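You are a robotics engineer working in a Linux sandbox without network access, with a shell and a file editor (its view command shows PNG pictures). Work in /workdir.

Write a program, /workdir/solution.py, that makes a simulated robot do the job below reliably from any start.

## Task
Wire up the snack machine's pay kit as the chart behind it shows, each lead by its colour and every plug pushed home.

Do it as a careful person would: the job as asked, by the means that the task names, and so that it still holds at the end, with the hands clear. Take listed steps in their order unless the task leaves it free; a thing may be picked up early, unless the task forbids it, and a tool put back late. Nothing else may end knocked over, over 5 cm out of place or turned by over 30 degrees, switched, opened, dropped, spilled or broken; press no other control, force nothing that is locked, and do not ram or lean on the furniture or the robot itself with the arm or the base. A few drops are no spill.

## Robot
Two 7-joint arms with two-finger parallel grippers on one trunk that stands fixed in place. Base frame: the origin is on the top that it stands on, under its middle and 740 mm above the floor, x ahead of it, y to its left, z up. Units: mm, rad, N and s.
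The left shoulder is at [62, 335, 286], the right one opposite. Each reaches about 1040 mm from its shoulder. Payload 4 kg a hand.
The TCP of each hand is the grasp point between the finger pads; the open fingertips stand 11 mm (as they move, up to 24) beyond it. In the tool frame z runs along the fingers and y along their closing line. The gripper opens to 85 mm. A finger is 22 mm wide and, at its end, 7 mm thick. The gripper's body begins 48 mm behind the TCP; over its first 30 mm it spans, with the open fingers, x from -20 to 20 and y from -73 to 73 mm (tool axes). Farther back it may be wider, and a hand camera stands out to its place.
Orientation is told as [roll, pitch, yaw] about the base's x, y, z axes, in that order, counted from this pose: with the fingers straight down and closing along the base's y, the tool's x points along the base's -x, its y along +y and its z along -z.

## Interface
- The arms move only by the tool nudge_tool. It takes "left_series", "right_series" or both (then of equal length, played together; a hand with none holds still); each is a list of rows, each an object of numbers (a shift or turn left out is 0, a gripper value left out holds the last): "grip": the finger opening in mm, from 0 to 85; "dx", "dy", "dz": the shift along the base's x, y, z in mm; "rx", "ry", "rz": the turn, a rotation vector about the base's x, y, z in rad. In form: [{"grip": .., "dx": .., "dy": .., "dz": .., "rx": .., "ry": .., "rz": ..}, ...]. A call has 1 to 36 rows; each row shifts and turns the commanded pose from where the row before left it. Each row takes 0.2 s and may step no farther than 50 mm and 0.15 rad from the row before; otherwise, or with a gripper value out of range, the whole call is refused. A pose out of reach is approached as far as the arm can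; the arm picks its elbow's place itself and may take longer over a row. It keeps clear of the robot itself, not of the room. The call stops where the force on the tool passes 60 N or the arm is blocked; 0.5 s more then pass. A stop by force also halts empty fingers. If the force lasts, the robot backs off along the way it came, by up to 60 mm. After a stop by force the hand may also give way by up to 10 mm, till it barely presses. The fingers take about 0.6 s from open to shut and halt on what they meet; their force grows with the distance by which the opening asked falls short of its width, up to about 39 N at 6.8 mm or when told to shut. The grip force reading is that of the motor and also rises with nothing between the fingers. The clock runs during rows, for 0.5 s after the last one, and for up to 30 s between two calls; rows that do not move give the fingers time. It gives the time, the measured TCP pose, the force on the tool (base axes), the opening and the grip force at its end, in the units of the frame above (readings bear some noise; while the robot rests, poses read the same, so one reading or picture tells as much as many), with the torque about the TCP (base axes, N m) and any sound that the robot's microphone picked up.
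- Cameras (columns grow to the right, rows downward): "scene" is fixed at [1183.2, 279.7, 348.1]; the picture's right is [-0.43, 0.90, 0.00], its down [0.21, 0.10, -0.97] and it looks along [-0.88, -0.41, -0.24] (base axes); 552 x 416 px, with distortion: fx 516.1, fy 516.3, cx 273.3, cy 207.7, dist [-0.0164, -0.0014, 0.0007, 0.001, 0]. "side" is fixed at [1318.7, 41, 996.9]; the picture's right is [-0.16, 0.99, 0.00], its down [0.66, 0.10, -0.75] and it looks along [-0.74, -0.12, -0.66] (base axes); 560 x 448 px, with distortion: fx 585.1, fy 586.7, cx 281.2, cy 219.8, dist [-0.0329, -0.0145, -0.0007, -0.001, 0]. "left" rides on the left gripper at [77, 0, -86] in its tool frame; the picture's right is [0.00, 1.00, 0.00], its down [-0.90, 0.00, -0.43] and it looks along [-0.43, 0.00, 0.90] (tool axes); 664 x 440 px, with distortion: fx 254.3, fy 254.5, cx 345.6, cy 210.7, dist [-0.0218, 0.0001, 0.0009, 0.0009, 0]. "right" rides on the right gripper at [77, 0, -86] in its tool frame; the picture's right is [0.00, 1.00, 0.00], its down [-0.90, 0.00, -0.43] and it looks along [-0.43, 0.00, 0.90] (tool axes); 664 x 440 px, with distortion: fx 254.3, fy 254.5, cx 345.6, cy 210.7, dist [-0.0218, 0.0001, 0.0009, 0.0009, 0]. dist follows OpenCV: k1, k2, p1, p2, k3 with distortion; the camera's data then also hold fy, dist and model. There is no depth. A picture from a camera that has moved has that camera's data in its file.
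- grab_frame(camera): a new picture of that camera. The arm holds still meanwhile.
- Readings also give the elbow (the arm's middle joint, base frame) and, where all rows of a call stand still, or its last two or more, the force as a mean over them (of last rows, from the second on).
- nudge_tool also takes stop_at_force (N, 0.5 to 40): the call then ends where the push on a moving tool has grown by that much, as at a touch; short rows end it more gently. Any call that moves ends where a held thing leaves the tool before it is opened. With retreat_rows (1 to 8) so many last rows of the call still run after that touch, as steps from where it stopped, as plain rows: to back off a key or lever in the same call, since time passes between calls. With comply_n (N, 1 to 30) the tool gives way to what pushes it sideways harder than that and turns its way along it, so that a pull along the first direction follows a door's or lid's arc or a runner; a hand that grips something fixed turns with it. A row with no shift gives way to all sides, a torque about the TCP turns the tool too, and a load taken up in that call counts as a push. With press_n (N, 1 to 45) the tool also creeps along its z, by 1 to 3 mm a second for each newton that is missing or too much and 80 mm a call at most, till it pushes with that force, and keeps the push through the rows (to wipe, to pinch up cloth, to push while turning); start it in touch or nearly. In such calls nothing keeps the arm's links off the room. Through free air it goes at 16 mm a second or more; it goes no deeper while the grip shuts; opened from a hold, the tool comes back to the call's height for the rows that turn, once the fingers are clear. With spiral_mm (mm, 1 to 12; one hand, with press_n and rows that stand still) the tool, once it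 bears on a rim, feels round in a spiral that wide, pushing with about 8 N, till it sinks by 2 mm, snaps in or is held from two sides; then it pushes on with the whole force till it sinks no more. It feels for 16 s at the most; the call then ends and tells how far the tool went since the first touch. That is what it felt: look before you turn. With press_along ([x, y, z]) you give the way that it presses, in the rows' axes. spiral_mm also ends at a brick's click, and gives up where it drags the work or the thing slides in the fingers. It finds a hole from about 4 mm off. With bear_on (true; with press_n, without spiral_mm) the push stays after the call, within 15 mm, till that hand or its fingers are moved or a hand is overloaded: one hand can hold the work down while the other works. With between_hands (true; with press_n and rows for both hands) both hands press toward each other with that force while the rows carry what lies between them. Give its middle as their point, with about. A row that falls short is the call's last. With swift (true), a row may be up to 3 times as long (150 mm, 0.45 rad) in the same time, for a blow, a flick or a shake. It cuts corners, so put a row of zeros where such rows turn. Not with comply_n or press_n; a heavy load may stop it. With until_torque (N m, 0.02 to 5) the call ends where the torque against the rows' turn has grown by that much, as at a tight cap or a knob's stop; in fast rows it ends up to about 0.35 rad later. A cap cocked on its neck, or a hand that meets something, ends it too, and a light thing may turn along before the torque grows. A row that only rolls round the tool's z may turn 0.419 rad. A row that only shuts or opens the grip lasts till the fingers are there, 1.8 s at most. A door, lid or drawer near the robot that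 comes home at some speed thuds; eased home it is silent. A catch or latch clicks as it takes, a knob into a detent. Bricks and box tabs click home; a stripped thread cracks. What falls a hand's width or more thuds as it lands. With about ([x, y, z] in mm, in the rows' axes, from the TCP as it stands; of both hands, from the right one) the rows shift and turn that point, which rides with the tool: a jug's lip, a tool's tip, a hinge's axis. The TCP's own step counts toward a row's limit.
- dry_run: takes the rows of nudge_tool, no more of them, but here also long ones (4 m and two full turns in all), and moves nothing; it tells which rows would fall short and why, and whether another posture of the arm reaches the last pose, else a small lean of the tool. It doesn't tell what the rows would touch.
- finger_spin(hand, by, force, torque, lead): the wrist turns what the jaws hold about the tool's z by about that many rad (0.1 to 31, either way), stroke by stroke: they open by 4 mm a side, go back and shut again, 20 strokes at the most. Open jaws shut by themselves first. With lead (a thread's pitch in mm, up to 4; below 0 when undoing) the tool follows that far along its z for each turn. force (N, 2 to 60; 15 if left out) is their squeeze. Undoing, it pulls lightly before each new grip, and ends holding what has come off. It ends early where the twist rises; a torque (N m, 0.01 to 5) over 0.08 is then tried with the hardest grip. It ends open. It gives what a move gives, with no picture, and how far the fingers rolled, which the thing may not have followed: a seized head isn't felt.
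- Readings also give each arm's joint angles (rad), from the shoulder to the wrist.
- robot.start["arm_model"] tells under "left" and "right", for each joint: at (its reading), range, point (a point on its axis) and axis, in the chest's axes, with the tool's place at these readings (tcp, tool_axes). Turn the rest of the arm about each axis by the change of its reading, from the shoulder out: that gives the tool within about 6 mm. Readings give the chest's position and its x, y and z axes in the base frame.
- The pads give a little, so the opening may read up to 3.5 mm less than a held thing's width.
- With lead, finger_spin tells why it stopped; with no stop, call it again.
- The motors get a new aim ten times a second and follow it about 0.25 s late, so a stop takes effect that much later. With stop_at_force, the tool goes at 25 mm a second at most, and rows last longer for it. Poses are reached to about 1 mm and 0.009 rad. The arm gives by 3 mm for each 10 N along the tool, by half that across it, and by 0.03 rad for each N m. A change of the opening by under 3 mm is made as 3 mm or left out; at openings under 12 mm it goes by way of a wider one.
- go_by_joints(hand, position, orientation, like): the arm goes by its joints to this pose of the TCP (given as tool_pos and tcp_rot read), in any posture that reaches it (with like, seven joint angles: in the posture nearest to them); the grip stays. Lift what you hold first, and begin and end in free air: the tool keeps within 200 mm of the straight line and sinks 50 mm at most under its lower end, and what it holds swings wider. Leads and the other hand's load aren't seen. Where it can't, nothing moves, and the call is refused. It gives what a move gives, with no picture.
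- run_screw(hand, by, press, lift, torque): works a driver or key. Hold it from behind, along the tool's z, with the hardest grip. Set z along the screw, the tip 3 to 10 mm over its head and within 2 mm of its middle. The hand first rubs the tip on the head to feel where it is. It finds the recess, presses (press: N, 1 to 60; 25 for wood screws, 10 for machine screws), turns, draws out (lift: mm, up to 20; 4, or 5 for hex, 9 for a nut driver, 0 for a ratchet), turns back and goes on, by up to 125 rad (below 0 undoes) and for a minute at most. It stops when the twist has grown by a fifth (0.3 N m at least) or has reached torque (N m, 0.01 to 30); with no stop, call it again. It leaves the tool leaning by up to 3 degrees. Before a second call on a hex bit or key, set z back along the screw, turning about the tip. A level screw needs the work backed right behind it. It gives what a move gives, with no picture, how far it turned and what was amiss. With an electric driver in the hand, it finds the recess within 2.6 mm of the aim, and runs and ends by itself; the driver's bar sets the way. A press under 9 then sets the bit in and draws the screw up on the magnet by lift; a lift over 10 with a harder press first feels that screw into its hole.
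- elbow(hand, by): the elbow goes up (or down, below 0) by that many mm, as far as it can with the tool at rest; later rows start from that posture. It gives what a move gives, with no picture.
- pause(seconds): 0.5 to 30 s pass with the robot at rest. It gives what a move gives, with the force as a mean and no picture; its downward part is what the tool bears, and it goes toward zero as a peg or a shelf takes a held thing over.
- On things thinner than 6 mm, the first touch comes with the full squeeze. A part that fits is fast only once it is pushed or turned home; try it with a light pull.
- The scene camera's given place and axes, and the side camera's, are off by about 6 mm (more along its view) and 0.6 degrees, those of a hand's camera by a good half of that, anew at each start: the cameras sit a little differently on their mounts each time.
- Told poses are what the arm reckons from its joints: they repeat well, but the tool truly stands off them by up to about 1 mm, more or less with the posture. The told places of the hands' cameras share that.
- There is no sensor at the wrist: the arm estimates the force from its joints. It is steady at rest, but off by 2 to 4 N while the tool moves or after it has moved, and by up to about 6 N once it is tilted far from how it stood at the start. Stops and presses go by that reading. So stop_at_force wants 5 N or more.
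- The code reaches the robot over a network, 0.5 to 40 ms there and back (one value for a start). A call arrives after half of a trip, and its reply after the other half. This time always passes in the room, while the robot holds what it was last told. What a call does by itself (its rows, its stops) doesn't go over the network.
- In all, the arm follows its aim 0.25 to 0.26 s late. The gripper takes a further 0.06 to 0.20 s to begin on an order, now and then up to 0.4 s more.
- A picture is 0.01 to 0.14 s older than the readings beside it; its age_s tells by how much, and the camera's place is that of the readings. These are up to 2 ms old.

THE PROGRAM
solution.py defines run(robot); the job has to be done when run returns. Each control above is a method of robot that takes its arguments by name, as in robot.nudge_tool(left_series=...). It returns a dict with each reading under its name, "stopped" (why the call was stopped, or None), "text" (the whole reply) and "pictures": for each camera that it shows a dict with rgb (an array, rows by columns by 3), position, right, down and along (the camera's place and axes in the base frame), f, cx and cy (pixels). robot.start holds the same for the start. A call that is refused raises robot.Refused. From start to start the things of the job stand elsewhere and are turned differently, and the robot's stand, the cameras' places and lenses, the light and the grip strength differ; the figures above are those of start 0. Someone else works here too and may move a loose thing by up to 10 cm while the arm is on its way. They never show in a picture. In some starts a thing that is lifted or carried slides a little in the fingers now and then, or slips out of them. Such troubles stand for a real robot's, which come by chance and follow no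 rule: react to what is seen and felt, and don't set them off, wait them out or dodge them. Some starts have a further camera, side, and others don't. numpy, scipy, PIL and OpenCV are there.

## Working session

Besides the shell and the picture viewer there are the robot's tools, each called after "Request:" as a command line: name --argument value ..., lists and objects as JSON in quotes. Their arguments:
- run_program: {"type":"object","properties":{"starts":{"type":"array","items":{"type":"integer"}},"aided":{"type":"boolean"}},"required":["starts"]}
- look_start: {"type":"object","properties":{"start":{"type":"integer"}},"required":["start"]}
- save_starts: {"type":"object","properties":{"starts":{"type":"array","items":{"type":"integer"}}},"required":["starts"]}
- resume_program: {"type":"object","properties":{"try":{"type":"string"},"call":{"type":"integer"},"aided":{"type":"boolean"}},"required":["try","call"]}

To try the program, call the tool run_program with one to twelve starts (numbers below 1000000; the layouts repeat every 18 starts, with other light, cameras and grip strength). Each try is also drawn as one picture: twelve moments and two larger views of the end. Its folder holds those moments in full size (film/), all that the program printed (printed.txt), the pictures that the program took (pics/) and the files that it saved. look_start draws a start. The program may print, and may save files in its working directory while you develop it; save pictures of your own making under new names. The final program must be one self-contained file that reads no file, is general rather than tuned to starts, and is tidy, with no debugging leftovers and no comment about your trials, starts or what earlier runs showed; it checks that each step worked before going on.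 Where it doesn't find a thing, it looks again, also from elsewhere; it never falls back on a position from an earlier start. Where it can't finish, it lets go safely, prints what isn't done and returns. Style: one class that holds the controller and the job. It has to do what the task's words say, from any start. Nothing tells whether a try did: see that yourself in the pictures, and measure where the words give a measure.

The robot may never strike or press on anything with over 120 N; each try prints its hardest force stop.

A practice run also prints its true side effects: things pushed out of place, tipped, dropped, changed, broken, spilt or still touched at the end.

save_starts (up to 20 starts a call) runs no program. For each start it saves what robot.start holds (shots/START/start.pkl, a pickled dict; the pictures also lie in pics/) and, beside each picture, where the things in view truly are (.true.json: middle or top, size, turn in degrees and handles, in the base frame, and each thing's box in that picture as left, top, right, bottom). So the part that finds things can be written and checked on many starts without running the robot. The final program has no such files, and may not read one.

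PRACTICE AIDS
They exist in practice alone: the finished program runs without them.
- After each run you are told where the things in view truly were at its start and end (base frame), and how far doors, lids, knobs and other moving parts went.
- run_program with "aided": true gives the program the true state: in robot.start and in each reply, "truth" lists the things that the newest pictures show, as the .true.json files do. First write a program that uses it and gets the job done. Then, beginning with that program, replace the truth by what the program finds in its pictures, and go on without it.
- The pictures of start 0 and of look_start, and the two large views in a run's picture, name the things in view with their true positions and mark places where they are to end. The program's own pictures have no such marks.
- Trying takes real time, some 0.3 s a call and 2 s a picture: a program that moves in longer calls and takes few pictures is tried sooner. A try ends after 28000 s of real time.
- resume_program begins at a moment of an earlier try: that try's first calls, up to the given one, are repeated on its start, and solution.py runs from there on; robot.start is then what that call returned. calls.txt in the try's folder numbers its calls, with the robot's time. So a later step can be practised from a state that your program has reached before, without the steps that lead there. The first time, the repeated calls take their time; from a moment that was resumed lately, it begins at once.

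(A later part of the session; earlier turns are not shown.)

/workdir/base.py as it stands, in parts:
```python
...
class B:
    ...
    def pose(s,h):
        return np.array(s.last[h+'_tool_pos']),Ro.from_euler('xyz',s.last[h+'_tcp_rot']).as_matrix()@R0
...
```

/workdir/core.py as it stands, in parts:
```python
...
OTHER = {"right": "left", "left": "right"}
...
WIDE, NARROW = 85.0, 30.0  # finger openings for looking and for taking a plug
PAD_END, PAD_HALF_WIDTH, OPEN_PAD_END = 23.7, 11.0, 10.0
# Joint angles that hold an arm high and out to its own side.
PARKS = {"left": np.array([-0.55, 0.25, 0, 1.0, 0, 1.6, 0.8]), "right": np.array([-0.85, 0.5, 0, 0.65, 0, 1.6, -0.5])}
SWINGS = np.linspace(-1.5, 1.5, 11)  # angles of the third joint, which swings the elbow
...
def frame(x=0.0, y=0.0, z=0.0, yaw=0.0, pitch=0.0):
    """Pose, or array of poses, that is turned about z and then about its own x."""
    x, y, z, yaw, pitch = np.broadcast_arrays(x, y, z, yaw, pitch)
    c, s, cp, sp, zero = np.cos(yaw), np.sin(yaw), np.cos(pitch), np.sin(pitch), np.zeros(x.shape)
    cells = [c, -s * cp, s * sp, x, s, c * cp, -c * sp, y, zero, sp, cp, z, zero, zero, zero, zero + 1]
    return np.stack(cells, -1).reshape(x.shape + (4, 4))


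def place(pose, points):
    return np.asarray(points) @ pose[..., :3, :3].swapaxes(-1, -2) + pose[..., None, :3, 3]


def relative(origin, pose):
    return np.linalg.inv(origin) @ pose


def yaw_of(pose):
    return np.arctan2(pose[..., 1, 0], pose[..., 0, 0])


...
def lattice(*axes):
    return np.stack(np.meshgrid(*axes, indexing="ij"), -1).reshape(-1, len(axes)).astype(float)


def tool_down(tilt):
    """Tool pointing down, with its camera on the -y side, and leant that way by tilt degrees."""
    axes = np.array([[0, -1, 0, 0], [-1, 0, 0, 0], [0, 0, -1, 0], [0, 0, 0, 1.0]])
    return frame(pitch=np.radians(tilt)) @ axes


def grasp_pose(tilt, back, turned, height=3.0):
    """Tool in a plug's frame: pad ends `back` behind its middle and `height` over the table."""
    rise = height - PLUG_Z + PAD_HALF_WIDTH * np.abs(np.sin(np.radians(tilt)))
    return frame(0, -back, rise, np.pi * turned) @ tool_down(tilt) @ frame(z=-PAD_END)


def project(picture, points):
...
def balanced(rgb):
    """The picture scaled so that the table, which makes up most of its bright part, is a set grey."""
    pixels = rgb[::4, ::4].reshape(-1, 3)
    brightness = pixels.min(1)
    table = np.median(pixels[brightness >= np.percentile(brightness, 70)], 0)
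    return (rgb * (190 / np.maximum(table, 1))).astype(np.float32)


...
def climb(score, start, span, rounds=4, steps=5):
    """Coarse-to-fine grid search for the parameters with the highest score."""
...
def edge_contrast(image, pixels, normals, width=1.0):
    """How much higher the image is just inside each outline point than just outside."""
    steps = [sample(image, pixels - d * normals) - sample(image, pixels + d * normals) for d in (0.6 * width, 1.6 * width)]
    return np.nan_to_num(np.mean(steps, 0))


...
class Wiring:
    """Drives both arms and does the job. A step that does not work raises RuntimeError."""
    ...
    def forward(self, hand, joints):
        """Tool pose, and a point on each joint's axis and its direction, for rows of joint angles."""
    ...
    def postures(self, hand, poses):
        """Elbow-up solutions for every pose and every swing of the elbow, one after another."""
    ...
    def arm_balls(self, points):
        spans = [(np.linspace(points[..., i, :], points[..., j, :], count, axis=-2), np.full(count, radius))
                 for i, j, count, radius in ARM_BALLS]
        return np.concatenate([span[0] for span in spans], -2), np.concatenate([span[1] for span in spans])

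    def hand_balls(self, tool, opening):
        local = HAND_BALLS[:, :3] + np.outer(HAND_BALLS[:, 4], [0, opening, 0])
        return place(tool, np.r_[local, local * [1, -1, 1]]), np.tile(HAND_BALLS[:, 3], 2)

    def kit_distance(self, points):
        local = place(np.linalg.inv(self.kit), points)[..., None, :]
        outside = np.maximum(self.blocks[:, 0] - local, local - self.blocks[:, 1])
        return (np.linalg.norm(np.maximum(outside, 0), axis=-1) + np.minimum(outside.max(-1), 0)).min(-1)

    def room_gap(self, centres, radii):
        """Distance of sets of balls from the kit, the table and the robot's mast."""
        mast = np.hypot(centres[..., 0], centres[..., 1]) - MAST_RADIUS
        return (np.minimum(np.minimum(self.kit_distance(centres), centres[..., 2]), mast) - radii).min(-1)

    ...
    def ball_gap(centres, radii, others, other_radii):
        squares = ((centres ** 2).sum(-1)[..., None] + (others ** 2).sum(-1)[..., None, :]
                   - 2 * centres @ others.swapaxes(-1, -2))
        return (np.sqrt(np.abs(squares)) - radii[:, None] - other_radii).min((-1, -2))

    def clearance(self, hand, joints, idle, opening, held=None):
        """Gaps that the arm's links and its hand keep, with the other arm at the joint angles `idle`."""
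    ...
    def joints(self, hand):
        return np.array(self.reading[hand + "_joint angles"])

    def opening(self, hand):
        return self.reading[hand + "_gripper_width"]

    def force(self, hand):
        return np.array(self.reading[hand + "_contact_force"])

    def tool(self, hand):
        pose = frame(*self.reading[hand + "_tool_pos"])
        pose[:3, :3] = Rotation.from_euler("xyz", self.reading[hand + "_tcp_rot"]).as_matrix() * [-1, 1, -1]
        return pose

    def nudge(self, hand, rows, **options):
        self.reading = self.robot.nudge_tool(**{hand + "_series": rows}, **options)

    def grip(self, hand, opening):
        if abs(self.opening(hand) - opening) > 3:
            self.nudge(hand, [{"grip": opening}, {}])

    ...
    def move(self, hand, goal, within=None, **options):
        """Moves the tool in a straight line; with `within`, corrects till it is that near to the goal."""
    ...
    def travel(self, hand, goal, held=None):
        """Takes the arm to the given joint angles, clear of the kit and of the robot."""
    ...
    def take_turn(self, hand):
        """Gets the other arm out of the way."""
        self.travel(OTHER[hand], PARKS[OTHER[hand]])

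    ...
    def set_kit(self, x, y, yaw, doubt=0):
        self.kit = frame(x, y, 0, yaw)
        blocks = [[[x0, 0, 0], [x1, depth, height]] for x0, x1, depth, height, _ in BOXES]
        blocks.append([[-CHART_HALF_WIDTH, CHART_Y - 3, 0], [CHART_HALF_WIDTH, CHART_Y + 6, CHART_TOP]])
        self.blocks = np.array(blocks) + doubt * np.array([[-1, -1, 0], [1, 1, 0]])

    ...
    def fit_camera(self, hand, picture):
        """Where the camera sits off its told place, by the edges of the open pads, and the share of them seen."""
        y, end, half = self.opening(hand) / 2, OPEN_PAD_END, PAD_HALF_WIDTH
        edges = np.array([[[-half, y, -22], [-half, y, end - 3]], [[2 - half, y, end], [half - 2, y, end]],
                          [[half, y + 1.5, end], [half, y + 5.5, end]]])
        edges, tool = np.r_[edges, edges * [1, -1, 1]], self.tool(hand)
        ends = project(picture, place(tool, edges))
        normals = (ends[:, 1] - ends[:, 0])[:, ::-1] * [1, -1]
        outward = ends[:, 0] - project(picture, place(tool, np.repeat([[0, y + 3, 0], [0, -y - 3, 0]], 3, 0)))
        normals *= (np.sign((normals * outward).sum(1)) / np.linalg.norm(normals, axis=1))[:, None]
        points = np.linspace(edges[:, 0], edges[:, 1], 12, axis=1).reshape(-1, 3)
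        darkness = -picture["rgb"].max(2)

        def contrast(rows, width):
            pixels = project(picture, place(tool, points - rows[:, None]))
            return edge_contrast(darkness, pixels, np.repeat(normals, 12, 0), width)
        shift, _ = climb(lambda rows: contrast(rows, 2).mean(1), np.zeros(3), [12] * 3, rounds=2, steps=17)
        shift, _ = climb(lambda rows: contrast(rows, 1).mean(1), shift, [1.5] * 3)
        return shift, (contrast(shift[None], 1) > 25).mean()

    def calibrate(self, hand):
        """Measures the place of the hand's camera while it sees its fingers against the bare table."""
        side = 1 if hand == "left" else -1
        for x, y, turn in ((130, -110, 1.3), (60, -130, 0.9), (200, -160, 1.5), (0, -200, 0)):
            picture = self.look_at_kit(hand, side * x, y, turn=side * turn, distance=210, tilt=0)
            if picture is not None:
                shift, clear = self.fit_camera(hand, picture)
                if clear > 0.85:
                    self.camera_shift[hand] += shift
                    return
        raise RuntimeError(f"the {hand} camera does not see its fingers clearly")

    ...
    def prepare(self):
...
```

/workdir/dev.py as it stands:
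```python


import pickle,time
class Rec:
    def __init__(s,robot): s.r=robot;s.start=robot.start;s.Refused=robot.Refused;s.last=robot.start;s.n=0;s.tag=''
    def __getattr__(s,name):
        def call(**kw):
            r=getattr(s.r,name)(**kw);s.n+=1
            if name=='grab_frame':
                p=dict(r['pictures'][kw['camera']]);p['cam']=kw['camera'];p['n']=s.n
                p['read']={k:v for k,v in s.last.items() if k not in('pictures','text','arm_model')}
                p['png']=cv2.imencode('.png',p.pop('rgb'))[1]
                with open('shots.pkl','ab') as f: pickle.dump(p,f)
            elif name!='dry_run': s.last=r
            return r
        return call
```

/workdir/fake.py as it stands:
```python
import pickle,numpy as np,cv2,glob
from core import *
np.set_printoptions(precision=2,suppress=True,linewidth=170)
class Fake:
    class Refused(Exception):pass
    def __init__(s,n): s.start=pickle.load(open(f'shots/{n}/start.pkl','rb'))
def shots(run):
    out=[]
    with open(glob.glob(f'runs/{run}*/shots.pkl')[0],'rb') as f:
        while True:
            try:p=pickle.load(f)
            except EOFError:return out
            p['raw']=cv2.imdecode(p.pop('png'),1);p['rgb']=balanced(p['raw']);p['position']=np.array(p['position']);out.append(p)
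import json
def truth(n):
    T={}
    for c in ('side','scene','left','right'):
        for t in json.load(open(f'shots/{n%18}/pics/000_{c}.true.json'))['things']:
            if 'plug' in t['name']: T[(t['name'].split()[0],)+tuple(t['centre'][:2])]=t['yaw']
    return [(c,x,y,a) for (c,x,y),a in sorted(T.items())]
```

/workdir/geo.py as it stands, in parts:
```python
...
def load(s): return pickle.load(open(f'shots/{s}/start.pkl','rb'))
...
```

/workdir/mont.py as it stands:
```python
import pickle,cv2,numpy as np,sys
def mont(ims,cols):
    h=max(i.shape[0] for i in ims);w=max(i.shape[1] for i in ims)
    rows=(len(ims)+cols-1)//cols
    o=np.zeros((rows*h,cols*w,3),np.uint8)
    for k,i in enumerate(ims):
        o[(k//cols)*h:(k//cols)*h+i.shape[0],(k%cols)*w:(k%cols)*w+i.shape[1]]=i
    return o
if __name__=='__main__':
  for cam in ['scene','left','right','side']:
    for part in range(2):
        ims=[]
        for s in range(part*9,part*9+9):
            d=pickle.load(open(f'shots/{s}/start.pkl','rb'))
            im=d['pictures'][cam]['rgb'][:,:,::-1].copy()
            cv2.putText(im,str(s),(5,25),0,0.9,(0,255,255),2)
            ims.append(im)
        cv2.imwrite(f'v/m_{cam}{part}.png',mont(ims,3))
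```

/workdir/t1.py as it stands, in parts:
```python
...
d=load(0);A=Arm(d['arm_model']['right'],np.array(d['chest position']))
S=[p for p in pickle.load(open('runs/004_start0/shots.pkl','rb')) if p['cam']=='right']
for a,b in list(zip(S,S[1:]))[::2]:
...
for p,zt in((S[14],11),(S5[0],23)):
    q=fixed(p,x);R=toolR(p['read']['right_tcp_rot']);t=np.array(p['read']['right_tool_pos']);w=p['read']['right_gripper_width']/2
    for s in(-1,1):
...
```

```bash
cd /workdir; cat > why.py <<'E'
from fake import *
def parts(w,hand,q,opening=30):
    other=OTHER[hand];it,ip,_=w.forward(other,PARKS[other]);tool,pts,_=w.forward(hand,q)
    L,r=w.arm_balls(pts);H,hr=w.hand_balls(tool,opening)
    base=np.linspace(w.arms['right']['points'][0]*[1,1,0],w.arms['right']['points'][0]+[0,0,90],8)
    A,ar=w.arm_balls(ip)
    return dict(kit=(w.kit_distance(L)-r).min(-1),mast=(np.hypot(L[...,0],L[...,1])-30-r).min(-1),oth=w.ball_gap(L,r,A,ar),hoth=w.ball_gap(H,hr,A,ar),hbase=w.ball_gap(H,hr,base,np.full(8,47)),lbase=w.ball_gap(L[:,10:],r[10:],base,np.full(8,47)),hup=w.ball_gap(H,hr,L[:,:10],r[:10]),hand=w.room_gap(H,hr))
def show(w,hand,pose,tilts,back=4,turned=0):
    for t in tilts:
        q,ok=w.postures(hand,(pose@grasp_pose(t,back,turned))[None])
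        if not ok.any(): print('  ',hand,t,'unreachable');continue
        P=parts(w,hand,q);m=np.min([v for k,v in P.items() if k!='hand'],0);m[~ok]=-999;i=m.argmax()
        print('  ',hand,t,q[i],{k:int(v[i]) for k,v in P.items() if v[i]<25})
if __name__=='__main__':
    w=Wiring(Fake(0));w.set_kit(310,40,np.pi/4)
    print('keypad');show(w,'left',w.kit@frame(-310,-14,40.3),(3,5,10,15));show(w,'right',w.kit@frame(-310,-14,40.3),(5,25,45,60))
    for x,y,a in((135,-267,40),(127,-237,53),(104,-224,33),(139,-176,41),(130,-138,34)):
        p=frame(x,y,7.5,np.radians(a));print(relative(w.kit,p)[:2,3]);show(w,'left',p,(-30,-20,-10,0));show(w,'right',p,(30,45,60))
E
python3 why.py
```

```text
keypad
   left 3 [ 2.11  1.3   1.5   1.53 -1.29  1.57  0.18] {'hand': -1}
   left 5 [ 2.09  1.31  1.5   1.49 -1.29  1.61  0.17] {'mast': 20, 'hand': 2}
   left 10 [ 1.42  0.87  0.    1.36 -0.12  1.06 -0.57] {'kit': 12, 'mast': 22, 'hand': 7}
   left 15 [ 1.39  0.92  0.    1.26 -0.16  1.18 -0.53] {'kit': -2, 'hbase': 23, 'hand': 8}
   right 5 unreachable
   right 25 unreachable
   right 45 unreachable
   right 60 [-0.92  1.35 -0.9   2.43  0.51  0.67 -1.25] {'hbase': 12, 'hand': 13}
[-340.83  -93.34]
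   left -30 [ 2.18  1.03  0.9   1.79 -1.19  0.37  0.22] {'kit': -19, 'mast': 4, 'hbase': -5, 'hand': -17}
   left -20 [ 1.38  0.88 -0.3   1.61  0.9   0.58 -1.41] {'kit': 6, 'hbase': -11, 'lbase': 23, 'hand': 1}
   left -10 [ 1.33  0.92 -0.3   1.42  0.52  0.74 -1.  ] {'kit': -9, 'oth': 17, 'hbase': -16, 'lbase': 12, 'hand': 3}
   left 0 [ 1.44  0.98  0.    1.21 -0.    0.95 -0.57] {'kit': -15, 'mast': 20, 'oth': -2, 'hbase': -17, 'lbase': 9, 'hand': 2}
   right 30 unreachable
   right 45 [-1.12  1.19 -0.9   2.45  0.71  0.7  -1.32] {'hbase': 11, 'hand': 4}
   right 60 [-1.36  1.71 -1.2   2.24  0.83  1.26 -1.52] {'hbase': 22, 'hand': -19}
[-325.27  -66.47]
   left -30 [ 2.25  1.03  0.9   1.79 -0.78  0.38 -0.41] {'kit': -24, 'mast': 17, 'hbase': 9, 'hand': -28}
   left -20 [ 2.13  1.01  0.9   1.68 -0.83  0.61 -0.3 ] {'kit': -10, 'mast': 4, 'hbase': 3, 'hand': -21}
   left -10 [ 1.35  0.89 -0.3   1.51  0.57  0.73 -1.31] {'kit': 1, 'hbase': 0, 'hand': -5}
   left 0 [ 2.04  1.39  1.5   1.39 -1.38  1.53 -0.01] {'mast': 5, 'oth': 18, 'hbase': -1, 'hand': 2}
   right 30 unreachable
   right 45 [-1.02  1.78 -1.5   2.43  1.06  1.32 -2.  ] {'hbase': 20, 'hand': 4}
   right 60 [-0.04  1.09  0.3   2.26 -0.63  1.02  0.38] {'hand': -19}
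[-332.34  -41.01]
   left -30 [ 2.26  0.97  0.9   1.98 -1.61  0.34  0.74] {'kit': -24, 'mast': -18, 'hand': -50}
   left -20 [ 2.16  0.96  0.9   1.83 -1.13  0.54  0.34] {'kit': -14, 'mast': -12, 'hbase': 17, 'hand': -34}
   left -10 [ 2.23  1.36  1.5   1.66 -1.44  1.32  0.42] {'kit': -4, 'hbase': 7, 'hand': -26}
   left 0 [ 1.49  0.89  0.    1.42 -0.    0.83 -0.49] {'kit': 13, 'mast': 1, 'oth': 19, 'hbase': -1, 'lbase': 23, 'hand': -9}
   right 30 unreachable
   right 45 unreachable
   right 60 [-1.45  1.82 -1.2   2.42  1.    1.16 -1.77] {'hbase': -19, 'hand': -19}
[-273.65  -31.82]
   left -30 [ 1.23  0.86 -0.6   2.06  1.76  0.78 -2.33] {'kit': -23, 'mast': -25, 'hand': -40}
   left -20 [ 1.15  0.84 -0.6   1.92  1.37  0.66 -1.88] {'kit': -13, 'hand': -41}
   left -10 [ 1.28  0.79 -0.3   1.77  0.63  0.55 -1.16] {'kit': -7, 'hand': -22}
   left 0 [ 2.09  1.36  1.5   1.63 -1.36  1.49  0.38] {'kit': 7, 'mast': 17, 'hand': -12}
   right 30 unreachable
   right 45 unreachable
   right 60 [-1.13  2.1  -1.5   2.33  1.08  1.38 -2.06] {'hand': -19}
[-253.14    1.41]
   left -30 [ 0.89  1.2  -1.2   2.21  1.95  1.34 -2.2 ] {'kit': -45, 'mast': -48, 'hand': -26}
   left -20 [ 1.13  0.79 -0.6   2.08  1.53  0.59 -1.96] {'kit': -17, 'mast': -4, 'hand': -29}
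   left -10 [ 1.27  0.73 -0.3   1.92  0.7   0.45 -1.12] {'kit': 0, 'hand': -41}
   left 0 [ 1.42  0.76  0.    1.75 -0.    0.63 -0.44] {'kit': -2, 'hand': -27}
   right 30 unreachable
   right 45 unreachable
   right 60 [-0.91  1.53 -0.9   2.45  0.82  0.46 -1.62] {'hand': -19}
```

```bash
cd /workdir
cat > exp1.py <<'E'
def run(robot):
    np.set_printoptions(precision=2,suppress=True,linewidth=170)
    robot=Rec(robot);w=Wiring(robot);w.prepare()
    print('kit',w.kit[:2,3],np.degrees(yaw_of(w.kit)),w.camera_shift,[s['colour'] for s in w.sockets],robot.n)
    pickle.dump((w.kit,w.camera_shift),open('kit.pkl','wb'))
E
cat core.py dev.py exp1.py > solution.py
```

```text
(no output)
```

Request:
run_program --starts '[0,7]'

```text
start 0: the program crashed; ended at 67 s after 27 calls; force stops 0; side effects: none; picture: runs/010_start0/film.png
truly, at the start (base frame, mm): red lead middle [354.0, -280.0, 5.0]; red plug middle [245.0, -209.0, 8.0], turned 25.0 degrees; red plug middle [372.0, -150.0, 8.0], turned 24.0 degrees; yellow lead middle [345.0, -260.0, 3.0]; yellow plug middle [154.0, -187.0, 8.0], turned 28.0 degrees; yellow plug middle [410.0, -59.0, 8.0], turned 23.0 degrees; green lead middle [631.0, -60.0, 3.0]; green plug middle [580.0, 63.0, 8.0], turned 53.0 degrees; green plug middle [501.0, -52.0, 8.0], turned 55.0 degrees; blue lead middle [529.0, -24.0, 3.0]; blue plug middle [526.0, 181.0, 8.0], turned 44.0 degrees; blue plug middle [324.0, -14.0, 8.0], turned 42.0 degrees
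truly, at the end (base frame, mm): red lead middle [354.0, -280.0, 5.0]; red plug middle [245.0, -209.0, 8.0], turned 25.0 degrees; red plug middle [372.0, -150.0, 8.0], turned 24.0 degrees; yellow lead middle [345.0, -260.0, 3.0]; yellow plug middle [154.0, -187.0, 8.0], turned 28.0 degrees; yellow plug middle [410.0, -59.0, 8.0], turned 23.0 degrees; green lead middle [631.0, -60.0, 3.0]; green plug middle [580.0, 63.0, 8.0], turned 53.0 degrees; green plug middle [501.0, -52.0, 8.0], turned 55.0 degrees; blue lead middle [529.0, -24.0, 3.0]; blue plug middle [526.0, 181.0, 8.0], turned 44.0 degrees; blue plug middle [324.0, -14.0, 8.0], turned 42.0 degrees; leaflet middle [337.0, 109.0, -227.0], turned 45.0 degrees
Traceback (most recent call last):
  File "solution.py", line 934, in run
    robot=Rec(robot);w=Wiring(robot);w.prepare()
                                     ~~~~~~~~~^^
  File "solution.py", line 885, in prepare
    self.calibrate(hand)
    ~~~~~~~~~~~~~~^^^^^^
  File "solution.py", line 606, in calibrate
    raise RuntimeError(f"the {hand} camera does not see its fingers clearly")
RuntimeError: the left camera does not see its fingers clearly

start 7: the program crashed; ended at 60 s after 28 calls; force stops 0; side effects: none; picture: runs/010_start7/film.png
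truly, at the start (base frame, mm): red lead middle [473.0, -49.0, 3.0]; red plug middle [344.0, -29.0, 8.0], turned 49.0 degrees; red plug middle [436.0, 77.0, 8.0], turned 49.0 degrees; yellow lead middle [517.0, -113.0, 3.0]; yellow plug middle [334.0, -94.0, 8.0], turned 48.0 degrees; yellow plug middle [523.0, 112.0, 8.0], turned 48.0 degrees; green lead middle [716.0, 204.0, 3.0]; green plug middle [641.0, 313.0, 8.0], turned 67.0 degrees; green plug middle [586.0, 185.0, 8.0], turned 67.0 degrees; blue lead middle [783.0, 80.0, -5.0]; blue plug middle [759.0, 282.0, 8.0], turned 50.0 degrees; blue plug middle [579.0, 68.0, 8.0], turned 50.0 degrees
truly, at the end (base frame, mm): red lead middle [473.0, -49.0, 3.0]; red plug middle [344.0, -29.0, 8.0], turned 49.0 degrees; red plug middle [436.0, 77.0, 8.0], turned 49.0 degrees; yellow lead middle [517.0, -113.0, 3.0]; yellow plug middle [334.0, -94.0, 8.0], turned 48.0 degrees; yellow plug middle [523.0, 112.0, 8.0], turned 48.0 degrees; green lead middle [716.0, 204.0, 3.0]; green plug middle [641.0, 313.0, 8.0], turned 67.0 degrees; green plug middle [586.0, 185.0, 8.0], turned 67.0 degrees; blue lead middle [783.0, 80.0, -5.0]; blue plug middle [759.0, 282.0, 8.0], turned 50.0 degrees; blue plug middle [579.0, 68.0, 8.0], turned 50.0 degrees; leaflet middle [478.0, 250.0, -227.0], turned 45.0 degrees
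Traceback (most recent call last):
  File "solution.py", line 934, in run
    robot=Rec(robot);w=Wiring(robot);w.prepare()
                                     ~~~~~~~~~^^
  File "solution.py", line 885, in prepare
    self.calibrate(hand)
    ~~~~~~~~~~~~~~^^^^^^
  File "solution.py", line 606, in calibrate
    raise RuntimeError(f"the {hand} camera does not see its fingers clearly")
RuntimeError: the left camera does not see its fingers clearly
```

```bash
cd /workdir; wc -l core.py; python3 - <<'E'
from fake import *
from mont import mont
ims=[]
for s in (0,7):
    w=Wiring(Fake(s));S=[p for p in shots(f'010_start{s}') if p['cam']=='left']
    for p in S:
        w.reading=p['read'];sh,c=w.fit_camera('left',p);print(s,sh,c)
    p=S[0];w.reading=p['read'];sh,c=w.fit_camera('left',p)
    im=cv2.resize(np.clip(p['rgb']*1.3,0,255).astype(np.uint8)[225:385,190:510,::-1],None,fx=4,fy=4,interpolation=cv2.INTER_CUBIC)
    for sg in(1,-1):
        P=np.array([[-11,42.5,-27],[-11,42.5,10],[11,42.5,10],[11,49.5,10]])*[1,sg,1]
        q=(project(p,place(w.tool('left'),P-sh))-[190,225]+.5)*4
        cv2.polylines(im,[q.astype(int)],False,(0,255,255),1)
    ims.append(im)
cv2.imwrite('v/a.png',mont(ims,1))
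E
```

```text
915 core.py
0 [ 0.11  3.   -3.83] 0.6666666666666666
0 [ 0.49  3.15 -3.37] 0.7222222222222222
0 [-0.12  3.07 -3.63] 0.6388888888888888
0 [ 1.2   2.26 -3.31] 0.8055555555555556
7 [ 4.38 -1.42  2.19] 0.5694444444444444
7 [ 4.42 -1.08  2.24] 0.5138888888888888
7 [ 2.17 -0.91  1.99] 0.6527777777777778
7 [ 4.27 -1.42  2.76] 0.7083333333333334
```

View /workdir/v/a.png

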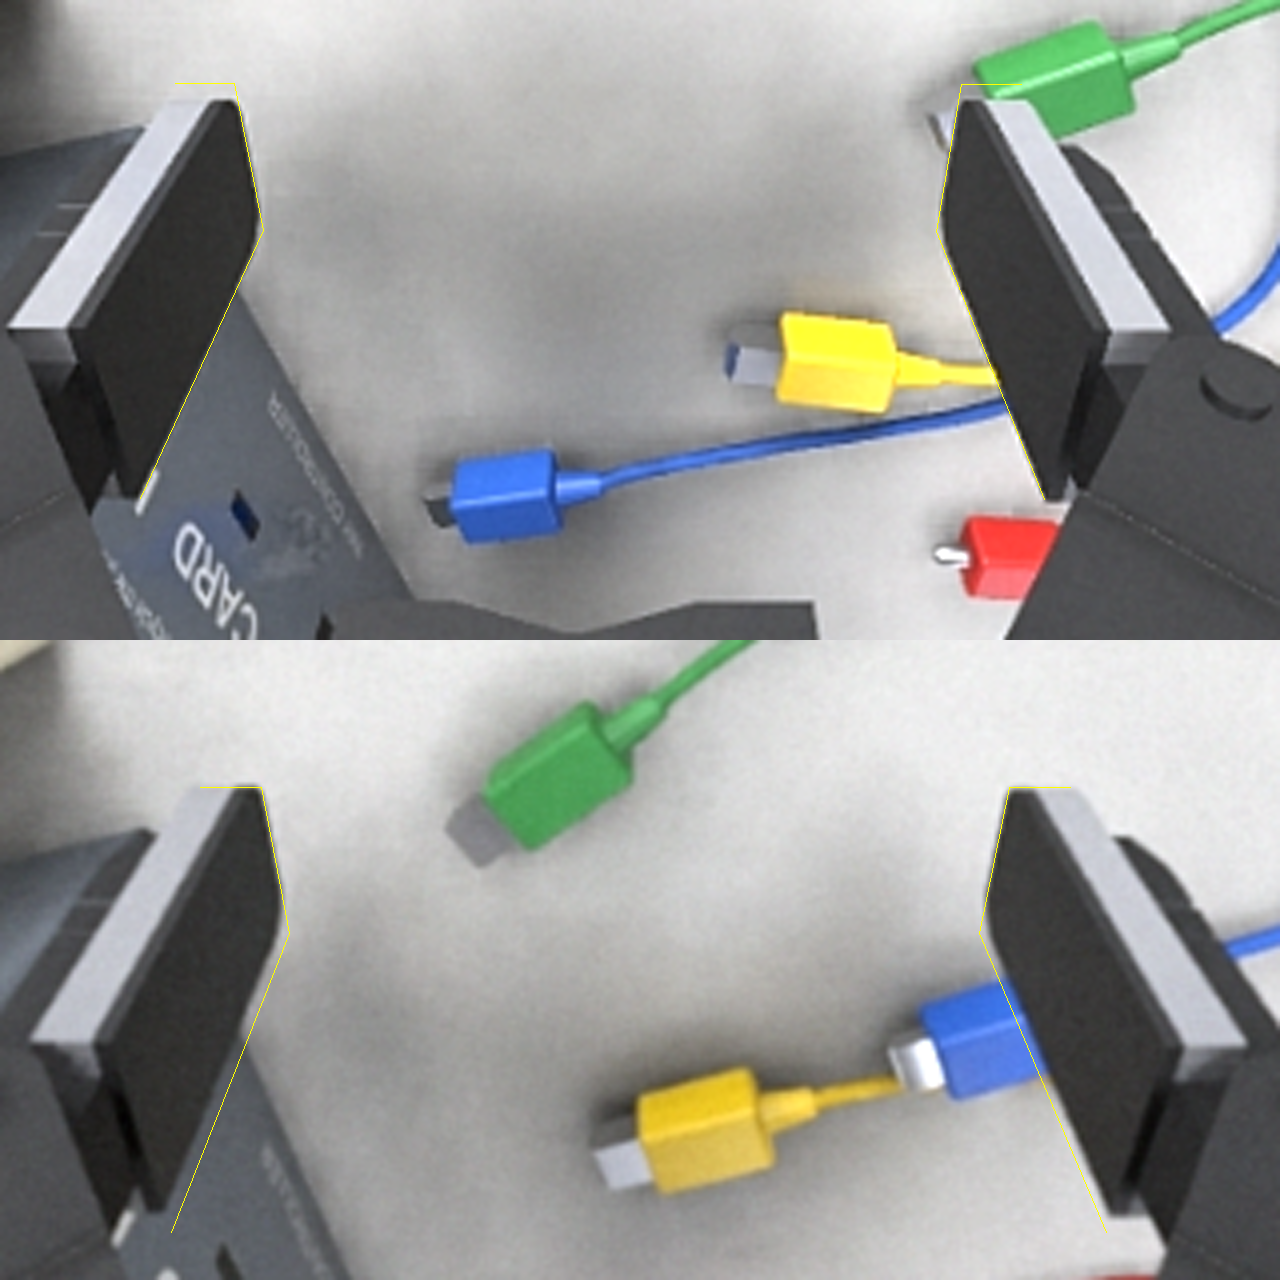

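```bash
cd /workdir; cat > t2.py <<'E'
from fake import *
from geo import toolR
def fit(w,p,free,half=10,end=10):
    hand=p['cam'];w.reading=p['read'];tool=w.tool(hand);y=w.opening(hand)/2
    def E(half,end=end):
        e=np.array([[[-half,y,-22],[-half,y,end-4]],[[3-half,y,end],[half-3,y,end]],[[half,y+.7,end],[half,y+1.5,end]]]);return np.r_[e,e*[1,-1,1]]
    edges=E(half);ends=project(p,place(tool,edges));normals=(ends[:,1]-ends[:,0])[:,::-1]*[1,-1]
    out=ends[:,0]-project(p,place(tool,np.repeat([[0,y,0],[0,-y,0]],3,0)))
    normals*=(np.sign((normals*out).sum(1))/np.linalg.norm(normals,axis=1))[:,None]
    N=np.repeat(normals,12,0);dark=-p['rgb'].max(2)
    P0,P1=[np.linspace(E(h)[:,0],E(h)[:,1],12,axis=1).reshape(-1,3) for h in(half,half+1)]
    def c(rows,wd): return edge_contrast(dark,project(p,place(tool,P0+(P1-P0)*rows[:,3,None,None]-rows[:,None,:3])),N,wd)
    s,_=climb(lambda r:c(np.c_[r,0*r[:,0]],2).mean(1),np.zeros(3),[12]*3,rounds=2,steps=17)
    s,_=climb(lambda r:c(r,1).mean(1),np.r_[s,0],[1.5,1.5,1.5,free],rounds=5,steps=7)
    return s,(c(s[None],1)>25).mean().round(2)
for s in (0,7):
    w=Wiring(Fake(s))
    for p in shots(f'010_start{s}'):
        if p['cam']=='left':print(s,*fit(w,p,1.5),*fit(w,p,0,9.6))
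w=Wiring(Fake(0))
for p in pickle.load(open('runs/004_start0/shots.pkl','rb'))[14:26]:
    p['rgb']=balanced(p['rgb']);p['position']=np.array(p['position']);print(p['read']['right_gripper_width'],*fit(w,p,1.5),*fit(w,p,0,9.6))
E
python3 t2.py
```

```text
0 [ 1.25  2.98 -3.89 -0.16] 1.0 [ 1.13  3.   -4.07  0.  ] 0.99
0 [ 1.32  3.18 -3.81 -0.14] 0.96 [ 1.25  3.2  -4.01  0.  ] 0.97
0 [ 0.92  3.08 -4.14 -0.3 ] 0.96 [ 0.95  3.1  -4.25  0.  ] 0.97
0 [ 0.58  2.66 -4.1  -0.21] 1.0 [ 0.51  2.66 -4.28  0.  ] 1.0
7 [ 3.2  -1.25  2.02 -0.31] 0.97 [ 3.23 -1.27  2.    0.  ] 0.97
7 [ 3.2  -1.07  2.01 -0.42] 0.99 [ 3.22 -1.05  1.98  0.  ] 0.99
7 [ 3.48 -0.99  1.76 -0.42] 1.0 [ 3.48 -0.99  1.77  0.  ] 1.0
7 [ 3.46 -1.25  2.23 -0.31] 0.99 [ 3.45 -1.25  2.14  0.  ] 0.99
85.1 [-3.84 -3.67  1.7  -0.14] 0.96 [-3.97 -3.72  1.57  0.  ] 0.96
85.1 [-4.01 -3.25  1.96 -0.27] 0.74 [-4.05 -3.25  1.83  0.  ] 0.75
85.1 [-3.62 -4.35  1.72 -0.17] 0.96 [-3.7  -4.35  1.52  0.  ] 0.97
85.1 [-3.89 -3.75  1.38 -0.33] 0.94 [-3.94 -3.75  1.36  0.  ] 0.93
85.1 [-5.11 -3.6   3.86 -0.18] 0.67 [-5.29 -3.65  3.8   0.  ] 0.67
85.1 [-3.32 -4.1   1.57 -0.2 ] 0.9 [-3.36 -4.1   1.48  0.  ] 0.9
85.1 [-3.37 -3.63  1.28 -0.3 ] 0.96 [-3.43 -3.63  1.21  0.  ] 0.96
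85.1 [-5.21 -3.35  3.75 -0.41] 0.67 [-5.17 -3.33  3.69  0.  ] 0.67
85.1 [-3.34 -4.32  1.77 -0.27] 0.79 [-3.44 -4.25  1.74  0.  ] 0.79
85.1 [-3.6  -3.72  1.59 -0.13] 0.74 [-3.55 -3.7   1.12  0.  ] 0.74
85.1 [ 0.37 -0.96 -2.75  0.32] 0.5 [-5.07 -3.8   4.14  0.  ] 0.64
85.1 [-3.08 -4.27  1.78 -0.13] 0.86 [-3.06 -4.22  1.5   0.  ] 0.89
```

```bash
cd /workdir; python3 - <<'E'
s=open('core.py').read()
a=s.index('        y, end, half = self.opening(hand) / 2');b=s.index('        edges, tool = np.r_[edges')
s=s[:a]+'''        y, (half, end) = self.opening(hand) / 2, OPEN_RUBBER
        edges = np.array([[[-half, y, -22], [-half, y, end - 4]], [[3 - half, y, end], [half - 3, y, end]],
                          [[half, y + 0.7, end], [half, y + 1.5, end]]])
'''+s[b:]
s=s.replace('[[0, y + 3, 0], [0, -y - 3, 0]]','[[0, y, 0], [0, -y, 0]]').replace('if clear > 0.85','if clear > 0.9')
s=s.replace('PAD_END, PAD_HALF_WIDTH, OPEN_PAD_END = 23.7, 11.0, 10.0','PAD_END, PAD_HALF_WIDTH = 23.7, 11.0\nOPEN_RUBBER = 9.7, 11.0  # half width and end, in tool axes, of the dark face of an open finger')
open('core.py','w').write(s)
E
cat core.py dev.py exp1.py > solution.py
```

```text
(no output)
```

Request:
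run_program --starts '[0,7]'

```text
start 0: the program ran to its end; ended at 68 s after 24 calls; force stops 0; side effects: none; picture: runs/011_start0/film.png
truly, at the start (base frame, mm): red lead middle [354.0, -280.0, 5.0]; red plug middle [245.0, -209.0, 8.0], turned 25.0 degrees; red plug middle [372.0, -150.0, 8.0], turned 24.0 degrees; yellow lead middle [345.0, -260.0, 3.0]; yellow plug middle [154.0, -187.0, 8.0], turned 28.0 degrees; yellow plug middle [410.0, -59.0, 8.0], turned 23.0 degrees; green lead middle [631.0, -60.0, 3.0]; green plug middle [580.0, 63.0, 8.0], turned 53.0 degrees; green plug middle [501.0, -52.0, 8.0], turned 55.0 degrees; blue lead middle [529.0, -24.0, 3.0]; blue plug middle [526.0, 181.0, 8.0], turned 44.0 degrees; blue plug middle [324.0, -14.0, 8.0], turned 42.0 degrees
truly, at the end (base frame, mm): red lead middle [354.0, -280.0, 5.0]; red plug middle [245.0, -209.0, 8.0], turned 25.0 degrees; red plug middle [372.0, -150.0, 8.0], turned 24.0 degrees; yellow lead middle [345.0, -260.0, 3.0]; yellow plug middle [154.0, -187.0, 8.0], turned 28.0 degrees; yellow plug middle [410.0, -59.0, 8.0], turned 23.0 degrees; green lead middle [631.0, -60.0, 3.0]; green plug middle [580.0, 63.0, 8.0], turned 53.0 degrees; green plug middle [501.0, -52.0, 8.0], turned 55.0 degrees; blue lead middle [529.0, -24.0, 3.0]; blue plug middle [526.0, 181.0, 8.0], turned 44.0 degrees; blue plug middle [324.0, -14.0, 8.0], turned 42.0 degrees
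kit [311.76  33.48] 45.30057323538691 {'right': array([-3.  , -2.58,  2.17]), 'left': array([ 1.08,  3.08, -2.92])} ['red', 'red', 'yellow', 'yellow', 'green', 'green', 'blue', 'blue'] 24

start 7: the program ran to its end; ended at 78 s after 34 calls; force stops 0; side effects: none; picture: runs/011_start7/film.png
truly, at the start (base frame, mm): red lead middle [473.0, -49.0, 3.0]; red plug middle [344.0, -29.0, 8.0], turned 49.0 degrees; red plug middle [436.0, 77.0, 8.0], turned 49.0 degrees; yellow lead middle [517.0, -113.0, 3.0]; yellow plug middle [334.0, -94.0, 8.0], turned 48.0 degrees; yellow plug middle [523.0, 112.0, 8.0], turned 48.0 degrees; green lead middle [716.0, 204.0, 3.0]; green plug middle [641.0, 313.0, 8.0], turned 67.0 degrees; green plug middle [586.0, 185.0, 8.0], turned 67.0 degrees; blue lead middle [783.0, 80.0, -5.0]; blue plug middle [759.0, 282.0, 8.0], turned 50.0 degrees; blue plug middle [579.0, 68.0, 8.0], turned 50.0 degrees
truly, at the end (base frame, mm): red lead middle [473.0, -49.0, 3.0]; red plug middle [344.0, -29.0, 8.0], turned 49.0 degrees; red plug middle [436.0, 77.0, 8.0], turned 49.0 degrees; yellow lead middle [517.0, -113.0, 3.0]; yellow plug middle [334.0, -94.0, 8.0], turned 48.0 degrees; yellow plug middle [523.0, 112.0, 8.0], turned 48.0 degrees; green lead middle [716.0, 204.0, 3.0]; green plug middle [641.0, 313.0, 8.0], turned 67.0 degrees; green plug middle [586.0, 185.0, 8.0], turned 67.0 degrees; blue lead middle [783.0, 80.0, -5.0]; blue plug middle [759.0, 282.0, 8.0], turned 50.0 degrees; blue plug middle [579.0, 68.0, 8.0], turned 50.0 degrees
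kit [451.24 174.1 ] 44.26721455315935 {'right': array([ 1.5 ,  1.5 , -2.92]), 'left': array([ 3.22, -1.23,  2.93])} ['red', 'red', 'yellow', 'yellow', 'green', 'green', 'blue', 'blue'] 34
```

```bash
cd /workdir; cat > exp1.py <<'E'
def run(robot):
    np.set_printoptions(precision=2,suppress=True,linewidth=170)
    robot.start['arm_model']=pickle.loads(AM)
    w=Wiring(robot);w.set_kit(451.24,174.1,np.radians(44.27));h='left';out=[]
    w.take_turn(h);w.grip(h,17)
    def probe(tag,pose,d,n,swing=None):
        q,ok=w.postures(h,pose[None]);g=np.min(w.clearance(h,q,PARKS['right'],17),0);g[~ok]=-999
        i=(np.minimum(g,30)-np.abs(SWINGS)).argmax() if swing is None else swing
        if g[i]<0: print(tag,'no',g[i]);return
        try:w.travel(h,q[i])
        except RuntimeError as e: print(tag,e);return
        d=w.kit[:3,:3]@d;f0=w.force(h)
        w.nudge(h,[dict(zip(('dx','dy','dz'),(d*3).tolist()))]*(n//3),stop_at_force=5)
        T=relative(w.kit,w.tool(h));out.append((tag,w.joints(h),w.tool(h),w.reading['stopped'],w.force(h)-f0))
        print(tag,place(T,[[0,0,23.7]])[0],(w.reading['stopped'] or '-')[:12],(w.force(h)-f0)@w.kit[:3,:3])
        w.move(h,pose);pickle.dump(out,open('probe.pkl','wb'))
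    P=lambda x,y,z,t,yaw=0:w.kit@frame(x,y,z,yaw)@tool_down(t)@frame(z=-23.7)
    probe('ctl',P(-50,-25,60,10),[0,1,0],24)
    probe('card',P(310,-22,110,3),[0,1,0],21)
    probe('cointop',P(190,30,165,0),[0,0,-1],30)
    probe('cardtop',P(310,18,145,0),[0,0,-1],30)
    probe('keytop',P(-310,22,152,0),[0,0,-1],30)
    for x in(-120,170):
        probe('charttop',P(x,148,455,-20),[0,0,-1],36)
        probe('chartfront',P(x,118,415,0),[0,1,0],30)
    probe('chartend',P(250,148,420,0,np.pi/2),[-1,0,0],45)
    probe('table',P(100,-40,15,0),[0,0,-1],24)
    for x in(0,190,310):
        for si in range(0,11):
            ys=np.arange(-200,-30,4.);q,ok=w.postures(h,P(x,ys,110,5));q,ok=q[si::11],ok[si::11]
            if not ok.any() or (x==0 and si%2==0):continue
            g=w.clearance(h,q,PARKS['right'],17)[0];good=ok&(g>-2)
            if good.any() and good.argmax()>0 and ok[good.argmax()-1]: probe(f'link {x} {si} y{ys[good.argmax()]}',P(x,ys[good.argmax()],138,5),[0,0,-1],105,si)
E
python3 -c "
import pickle;print('AM=',pickle.dumps(pickle.load(open('shots/7/start.pkl','rb'))['arm_model']))" > am7.py
cat core.py dev.py am7.py exp1.py > solution.py
```

```text
(no output)
```

Request:
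resume_program --try "runs/011_start7" --call 33

```text
start 7: the program ran to its end; ended at 324 s after 100 calls; force stops 0; side effects: none; picture: runs/012_start7/film.png
truly, at the start (base frame, mm): red lead middle [473.0, -49.0, 3.0]; red plug middle [344.0, -29.0, 8.0], turned 49.0 degrees; red plug middle [436.0, 77.0, 8.0], turned 49.0 degrees; yellow lead middle [517.0, -113.0, 3.0]; yellow plug middle [334.0, -94.0, 8.0], turned 48.0 degrees; yellow plug middle [523.0, 112.0, 8.0], turned 48.0 degrees; green lead middle [716.0, 204.0, 3.0]; green plug middle [641.0, 313.0, 8.0], turned 67.0 degrees; green plug middle [586.0, 185.0, 8.0], turned 67.0 degrees; blue lead middle [783.0, 80.0, -5.0]; blue plug middle [759.0, 282.0, 8.0], turned 50.0 degrees; blue plug middle [579.0, 68.0, 8.0], turned 50.0 degrees
truly, at the end (base frame, mm): red lead middle [473.0, -49.0, 3.0]; red plug middle [344.0, -29.0, 8.0], turned 49.0 degrees; red plug middle [436.0, 77.0, 8.0], turned 49.0 degrees; yellow lead middle [517.0, -113.0, 3.0]; yellow plug middle [334.0, -94.0, 8.0], turned 48.0 degrees; yellow plug middle [523.0, 112.0, 8.0], turned 48.0 degrees; green lead middle [716.0, 204.0, 3.0]; green plug middle [641.0, 313.0, 8.0], turned 67.0 degrees; green plug middle [586.0, 185.0, 8.0], turned 67.0 degrees; blue lead middle [783.0, 80.0, -5.0]; blue plug middle [759.0, 282.0, 8.0], turned 50.0 degrees; blue plug middle [579.0, 68.0, 8.0], turned 50.0 degrees
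ctl [-49.88  -7.42  60.45] stopped in r [-2.95 -1.73 -1.2 ]
card [309.53  -3.21 109.93] - [-1.73 -2.64 -0.7 ]
cointop [190.14  30.36 149.3 ] stopped in r [-0.15  0.71  0.6 ]
cardtop [310.18  18.31 129.1 ] stopped in r [-0.54 -1.7   0.1 ]
keytop [-309.97   21.84  139.7 ] stopped in r [-0.58  1.12  0.5 ]
charttop [-119.92  148.06  430.29] stopped in r [-0.44  1.27  0.4 ]
chartfront [-120.21  132.46  414.9 ] stopped in r [-0.83 -1.14 -0.2 ]
charttop [169.66 147.75 431.33] stopped in r [ 0.62  1.35 -0.7 ]
chartfront [168.97 136.38 415.1 ] stopped in r [-1.11 -1.99  1.7 ]
chartend [205.31 147.54 420.7 ] - [-0.83 -1.57  0.  ]
table [100.01 -40.35  -0.6 ] stopped in r [-1.85  0.54  1.9 ]
link 0 1 y-108.0 [   4.66 -111.83   88.36] stopped in r [-0.56 -0.43 -1.3 ]
link 0 3 y-168.0 [   4.41 -172.22   90.76] stopped in r [-0.78  0.34  2.8 ]
link 0 5 y-164.0 [   2.6  -169.3    50.85] stopped in r [ 1.78 -1.18 -2.6 ]
link 0 7 y-128.0 [   2.03 -129.42   37.87] - [-0.09  1.34 -1.6 ]
link 190 2 y-100.0 [ 196.31 -104.25   56.76] stopped in r [0.42 0.71 0.2 ]
link 190 3 y-120.0 [ 193.82 -124.03   77.06] stopped in r [-0.65  0.77 -0.2 ]
link 190 4 y-116.0 [ 193.3  -119.26   46.46] - [-0.38  1.9   1.6 ]
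link 190 5 y-112.0 [ 189.2  -111.81   32.6 ] - [-0.42 -0.43 -1.4 ]
link 190 6 y-88.0 [190.29 -88.01  33.19] - [-0.42 -0.57  0.4 ]
link 190 7 y-48.0 [189.66 -47.87  32.7 ] - [1.12 1.15 0.3 ]
link 310 3 y-44.0 [314.18 -47.4   48.27] stopped in r [-0.43  0.56 -1.8 ]
link 310 4 y-52.0 [315.25 -56.16  52.26] - [-1.06  0.06 -0.8 ]
link 310 5 y-44.0 [313.15 -46.63  44.07] - [-0.21 -0.21  1.6 ]
```

```bash
cd /workdir; cat > t3.py <<'E'
from fake import *
w=Wiring(Fake(7));K=frame(451.24,174.1,0,np.radians(44.27))@frame(0,4.1,0,np.radians(.77));print(K[:2,3]);w.set_kit(*K[:2,3],yaw_of(K))
edge=place(K,lattice(np.arange(-210,210.1,1),[141,146],[431.5]))
for tag,q,T,st,f in pickle.load(open('runs/012_start7/probe.pkl','rb')):
    if not tag.startswith('link'):continue
    _,P,A=w.forward('left',q);o=[]
    for a,b,ax in((P[3],P[3]+(P[3]-P[1]-A[2]*((P[3]-P[1])@A[2]))*0-A[2]*np.sign(A[2]@(P[3]-P[1]))*420,A[2]),(P[3],P[5],A[4])):
        d=(b-a)/np.linalg.norm(b-a);s=np.clip((edge-a)@d,0,300);v=edge-a-s[:,None]*d;i=np.linalg.norm(v,axis=1).argmin()
        o.append(f"s{s[i]:4.0f} r{np.linalg.norm(v[i]):5.1f} lat{v[i]@A[3]:4.0f} u{place(np.linalg.inv(K),edge[i][None])[0,0]:5.0f}")
    print(f'{tag:20s}',bool(st),*o,sep=' | ')
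E
python3 t3.py
```

```text
[448.38 177.04]
link 0 1 y-108.0     | True | s  68 r 58.4 lat  32 u   57 | s  30 r 74.0 lat  53 u   89
link 0 3 y-168.0     | True | s 119 r 47.9 lat  10 u  -41 | s   0 r117.0 lat  51 u    6
link 0 5 y-164.0     | True | s 137 r 38.3 lat  -6 u  -97 | s   0 r135.9 lat  22 u  -67
link 0 7 y-128.0     | False | s 145 r 31.6 lat -16 u -154 | s   7 r144.8 lat -12 u -148
link 190 2 y-100.0   | True | s  30 r 50.2 lat  13 u  112 | s  37 r 42.9 lat  31 u  139
link 190 3 y-120.0   | True | s  69 r 47.1 lat   4 u   54 | s  17 r 69.4 lat  40 u  101
link 190 4 y-116.0   | False | s  88 r 36.5 lat  -5 u   20 | s   6 r 79.7 lat  34 u   71
link 190 5 y-112.0   | False | s 103 r 27.4 lat  -9 u  -10 | s   0 r 91.5 lat  29 u   39
link 190 6 y-88.0    | False | s 118 r 27.1 lat -14 u  -44 | s   2 r109.4 lat  19 u    3
link 190 7 y-48.0    | False | s 129 r 24.8 lat -18 u  -75 | s  24 r121.9 lat  17 u  -20
link 310 3 y-44.0    | True | s   0 r 48.7 lat  -1 u  153 | s  54 r 22.8 lat  15 u  180
link 310 4 y-52.0    | False | s  35 r 39.3 lat  -8 u  103 | s  32 r 39.9 lat  19 u  146
link 310 5 y-44.0    | False | s  61 r 33.5 lat -15 u   65 | s  21 r 54.2 lat  19 u  117
```

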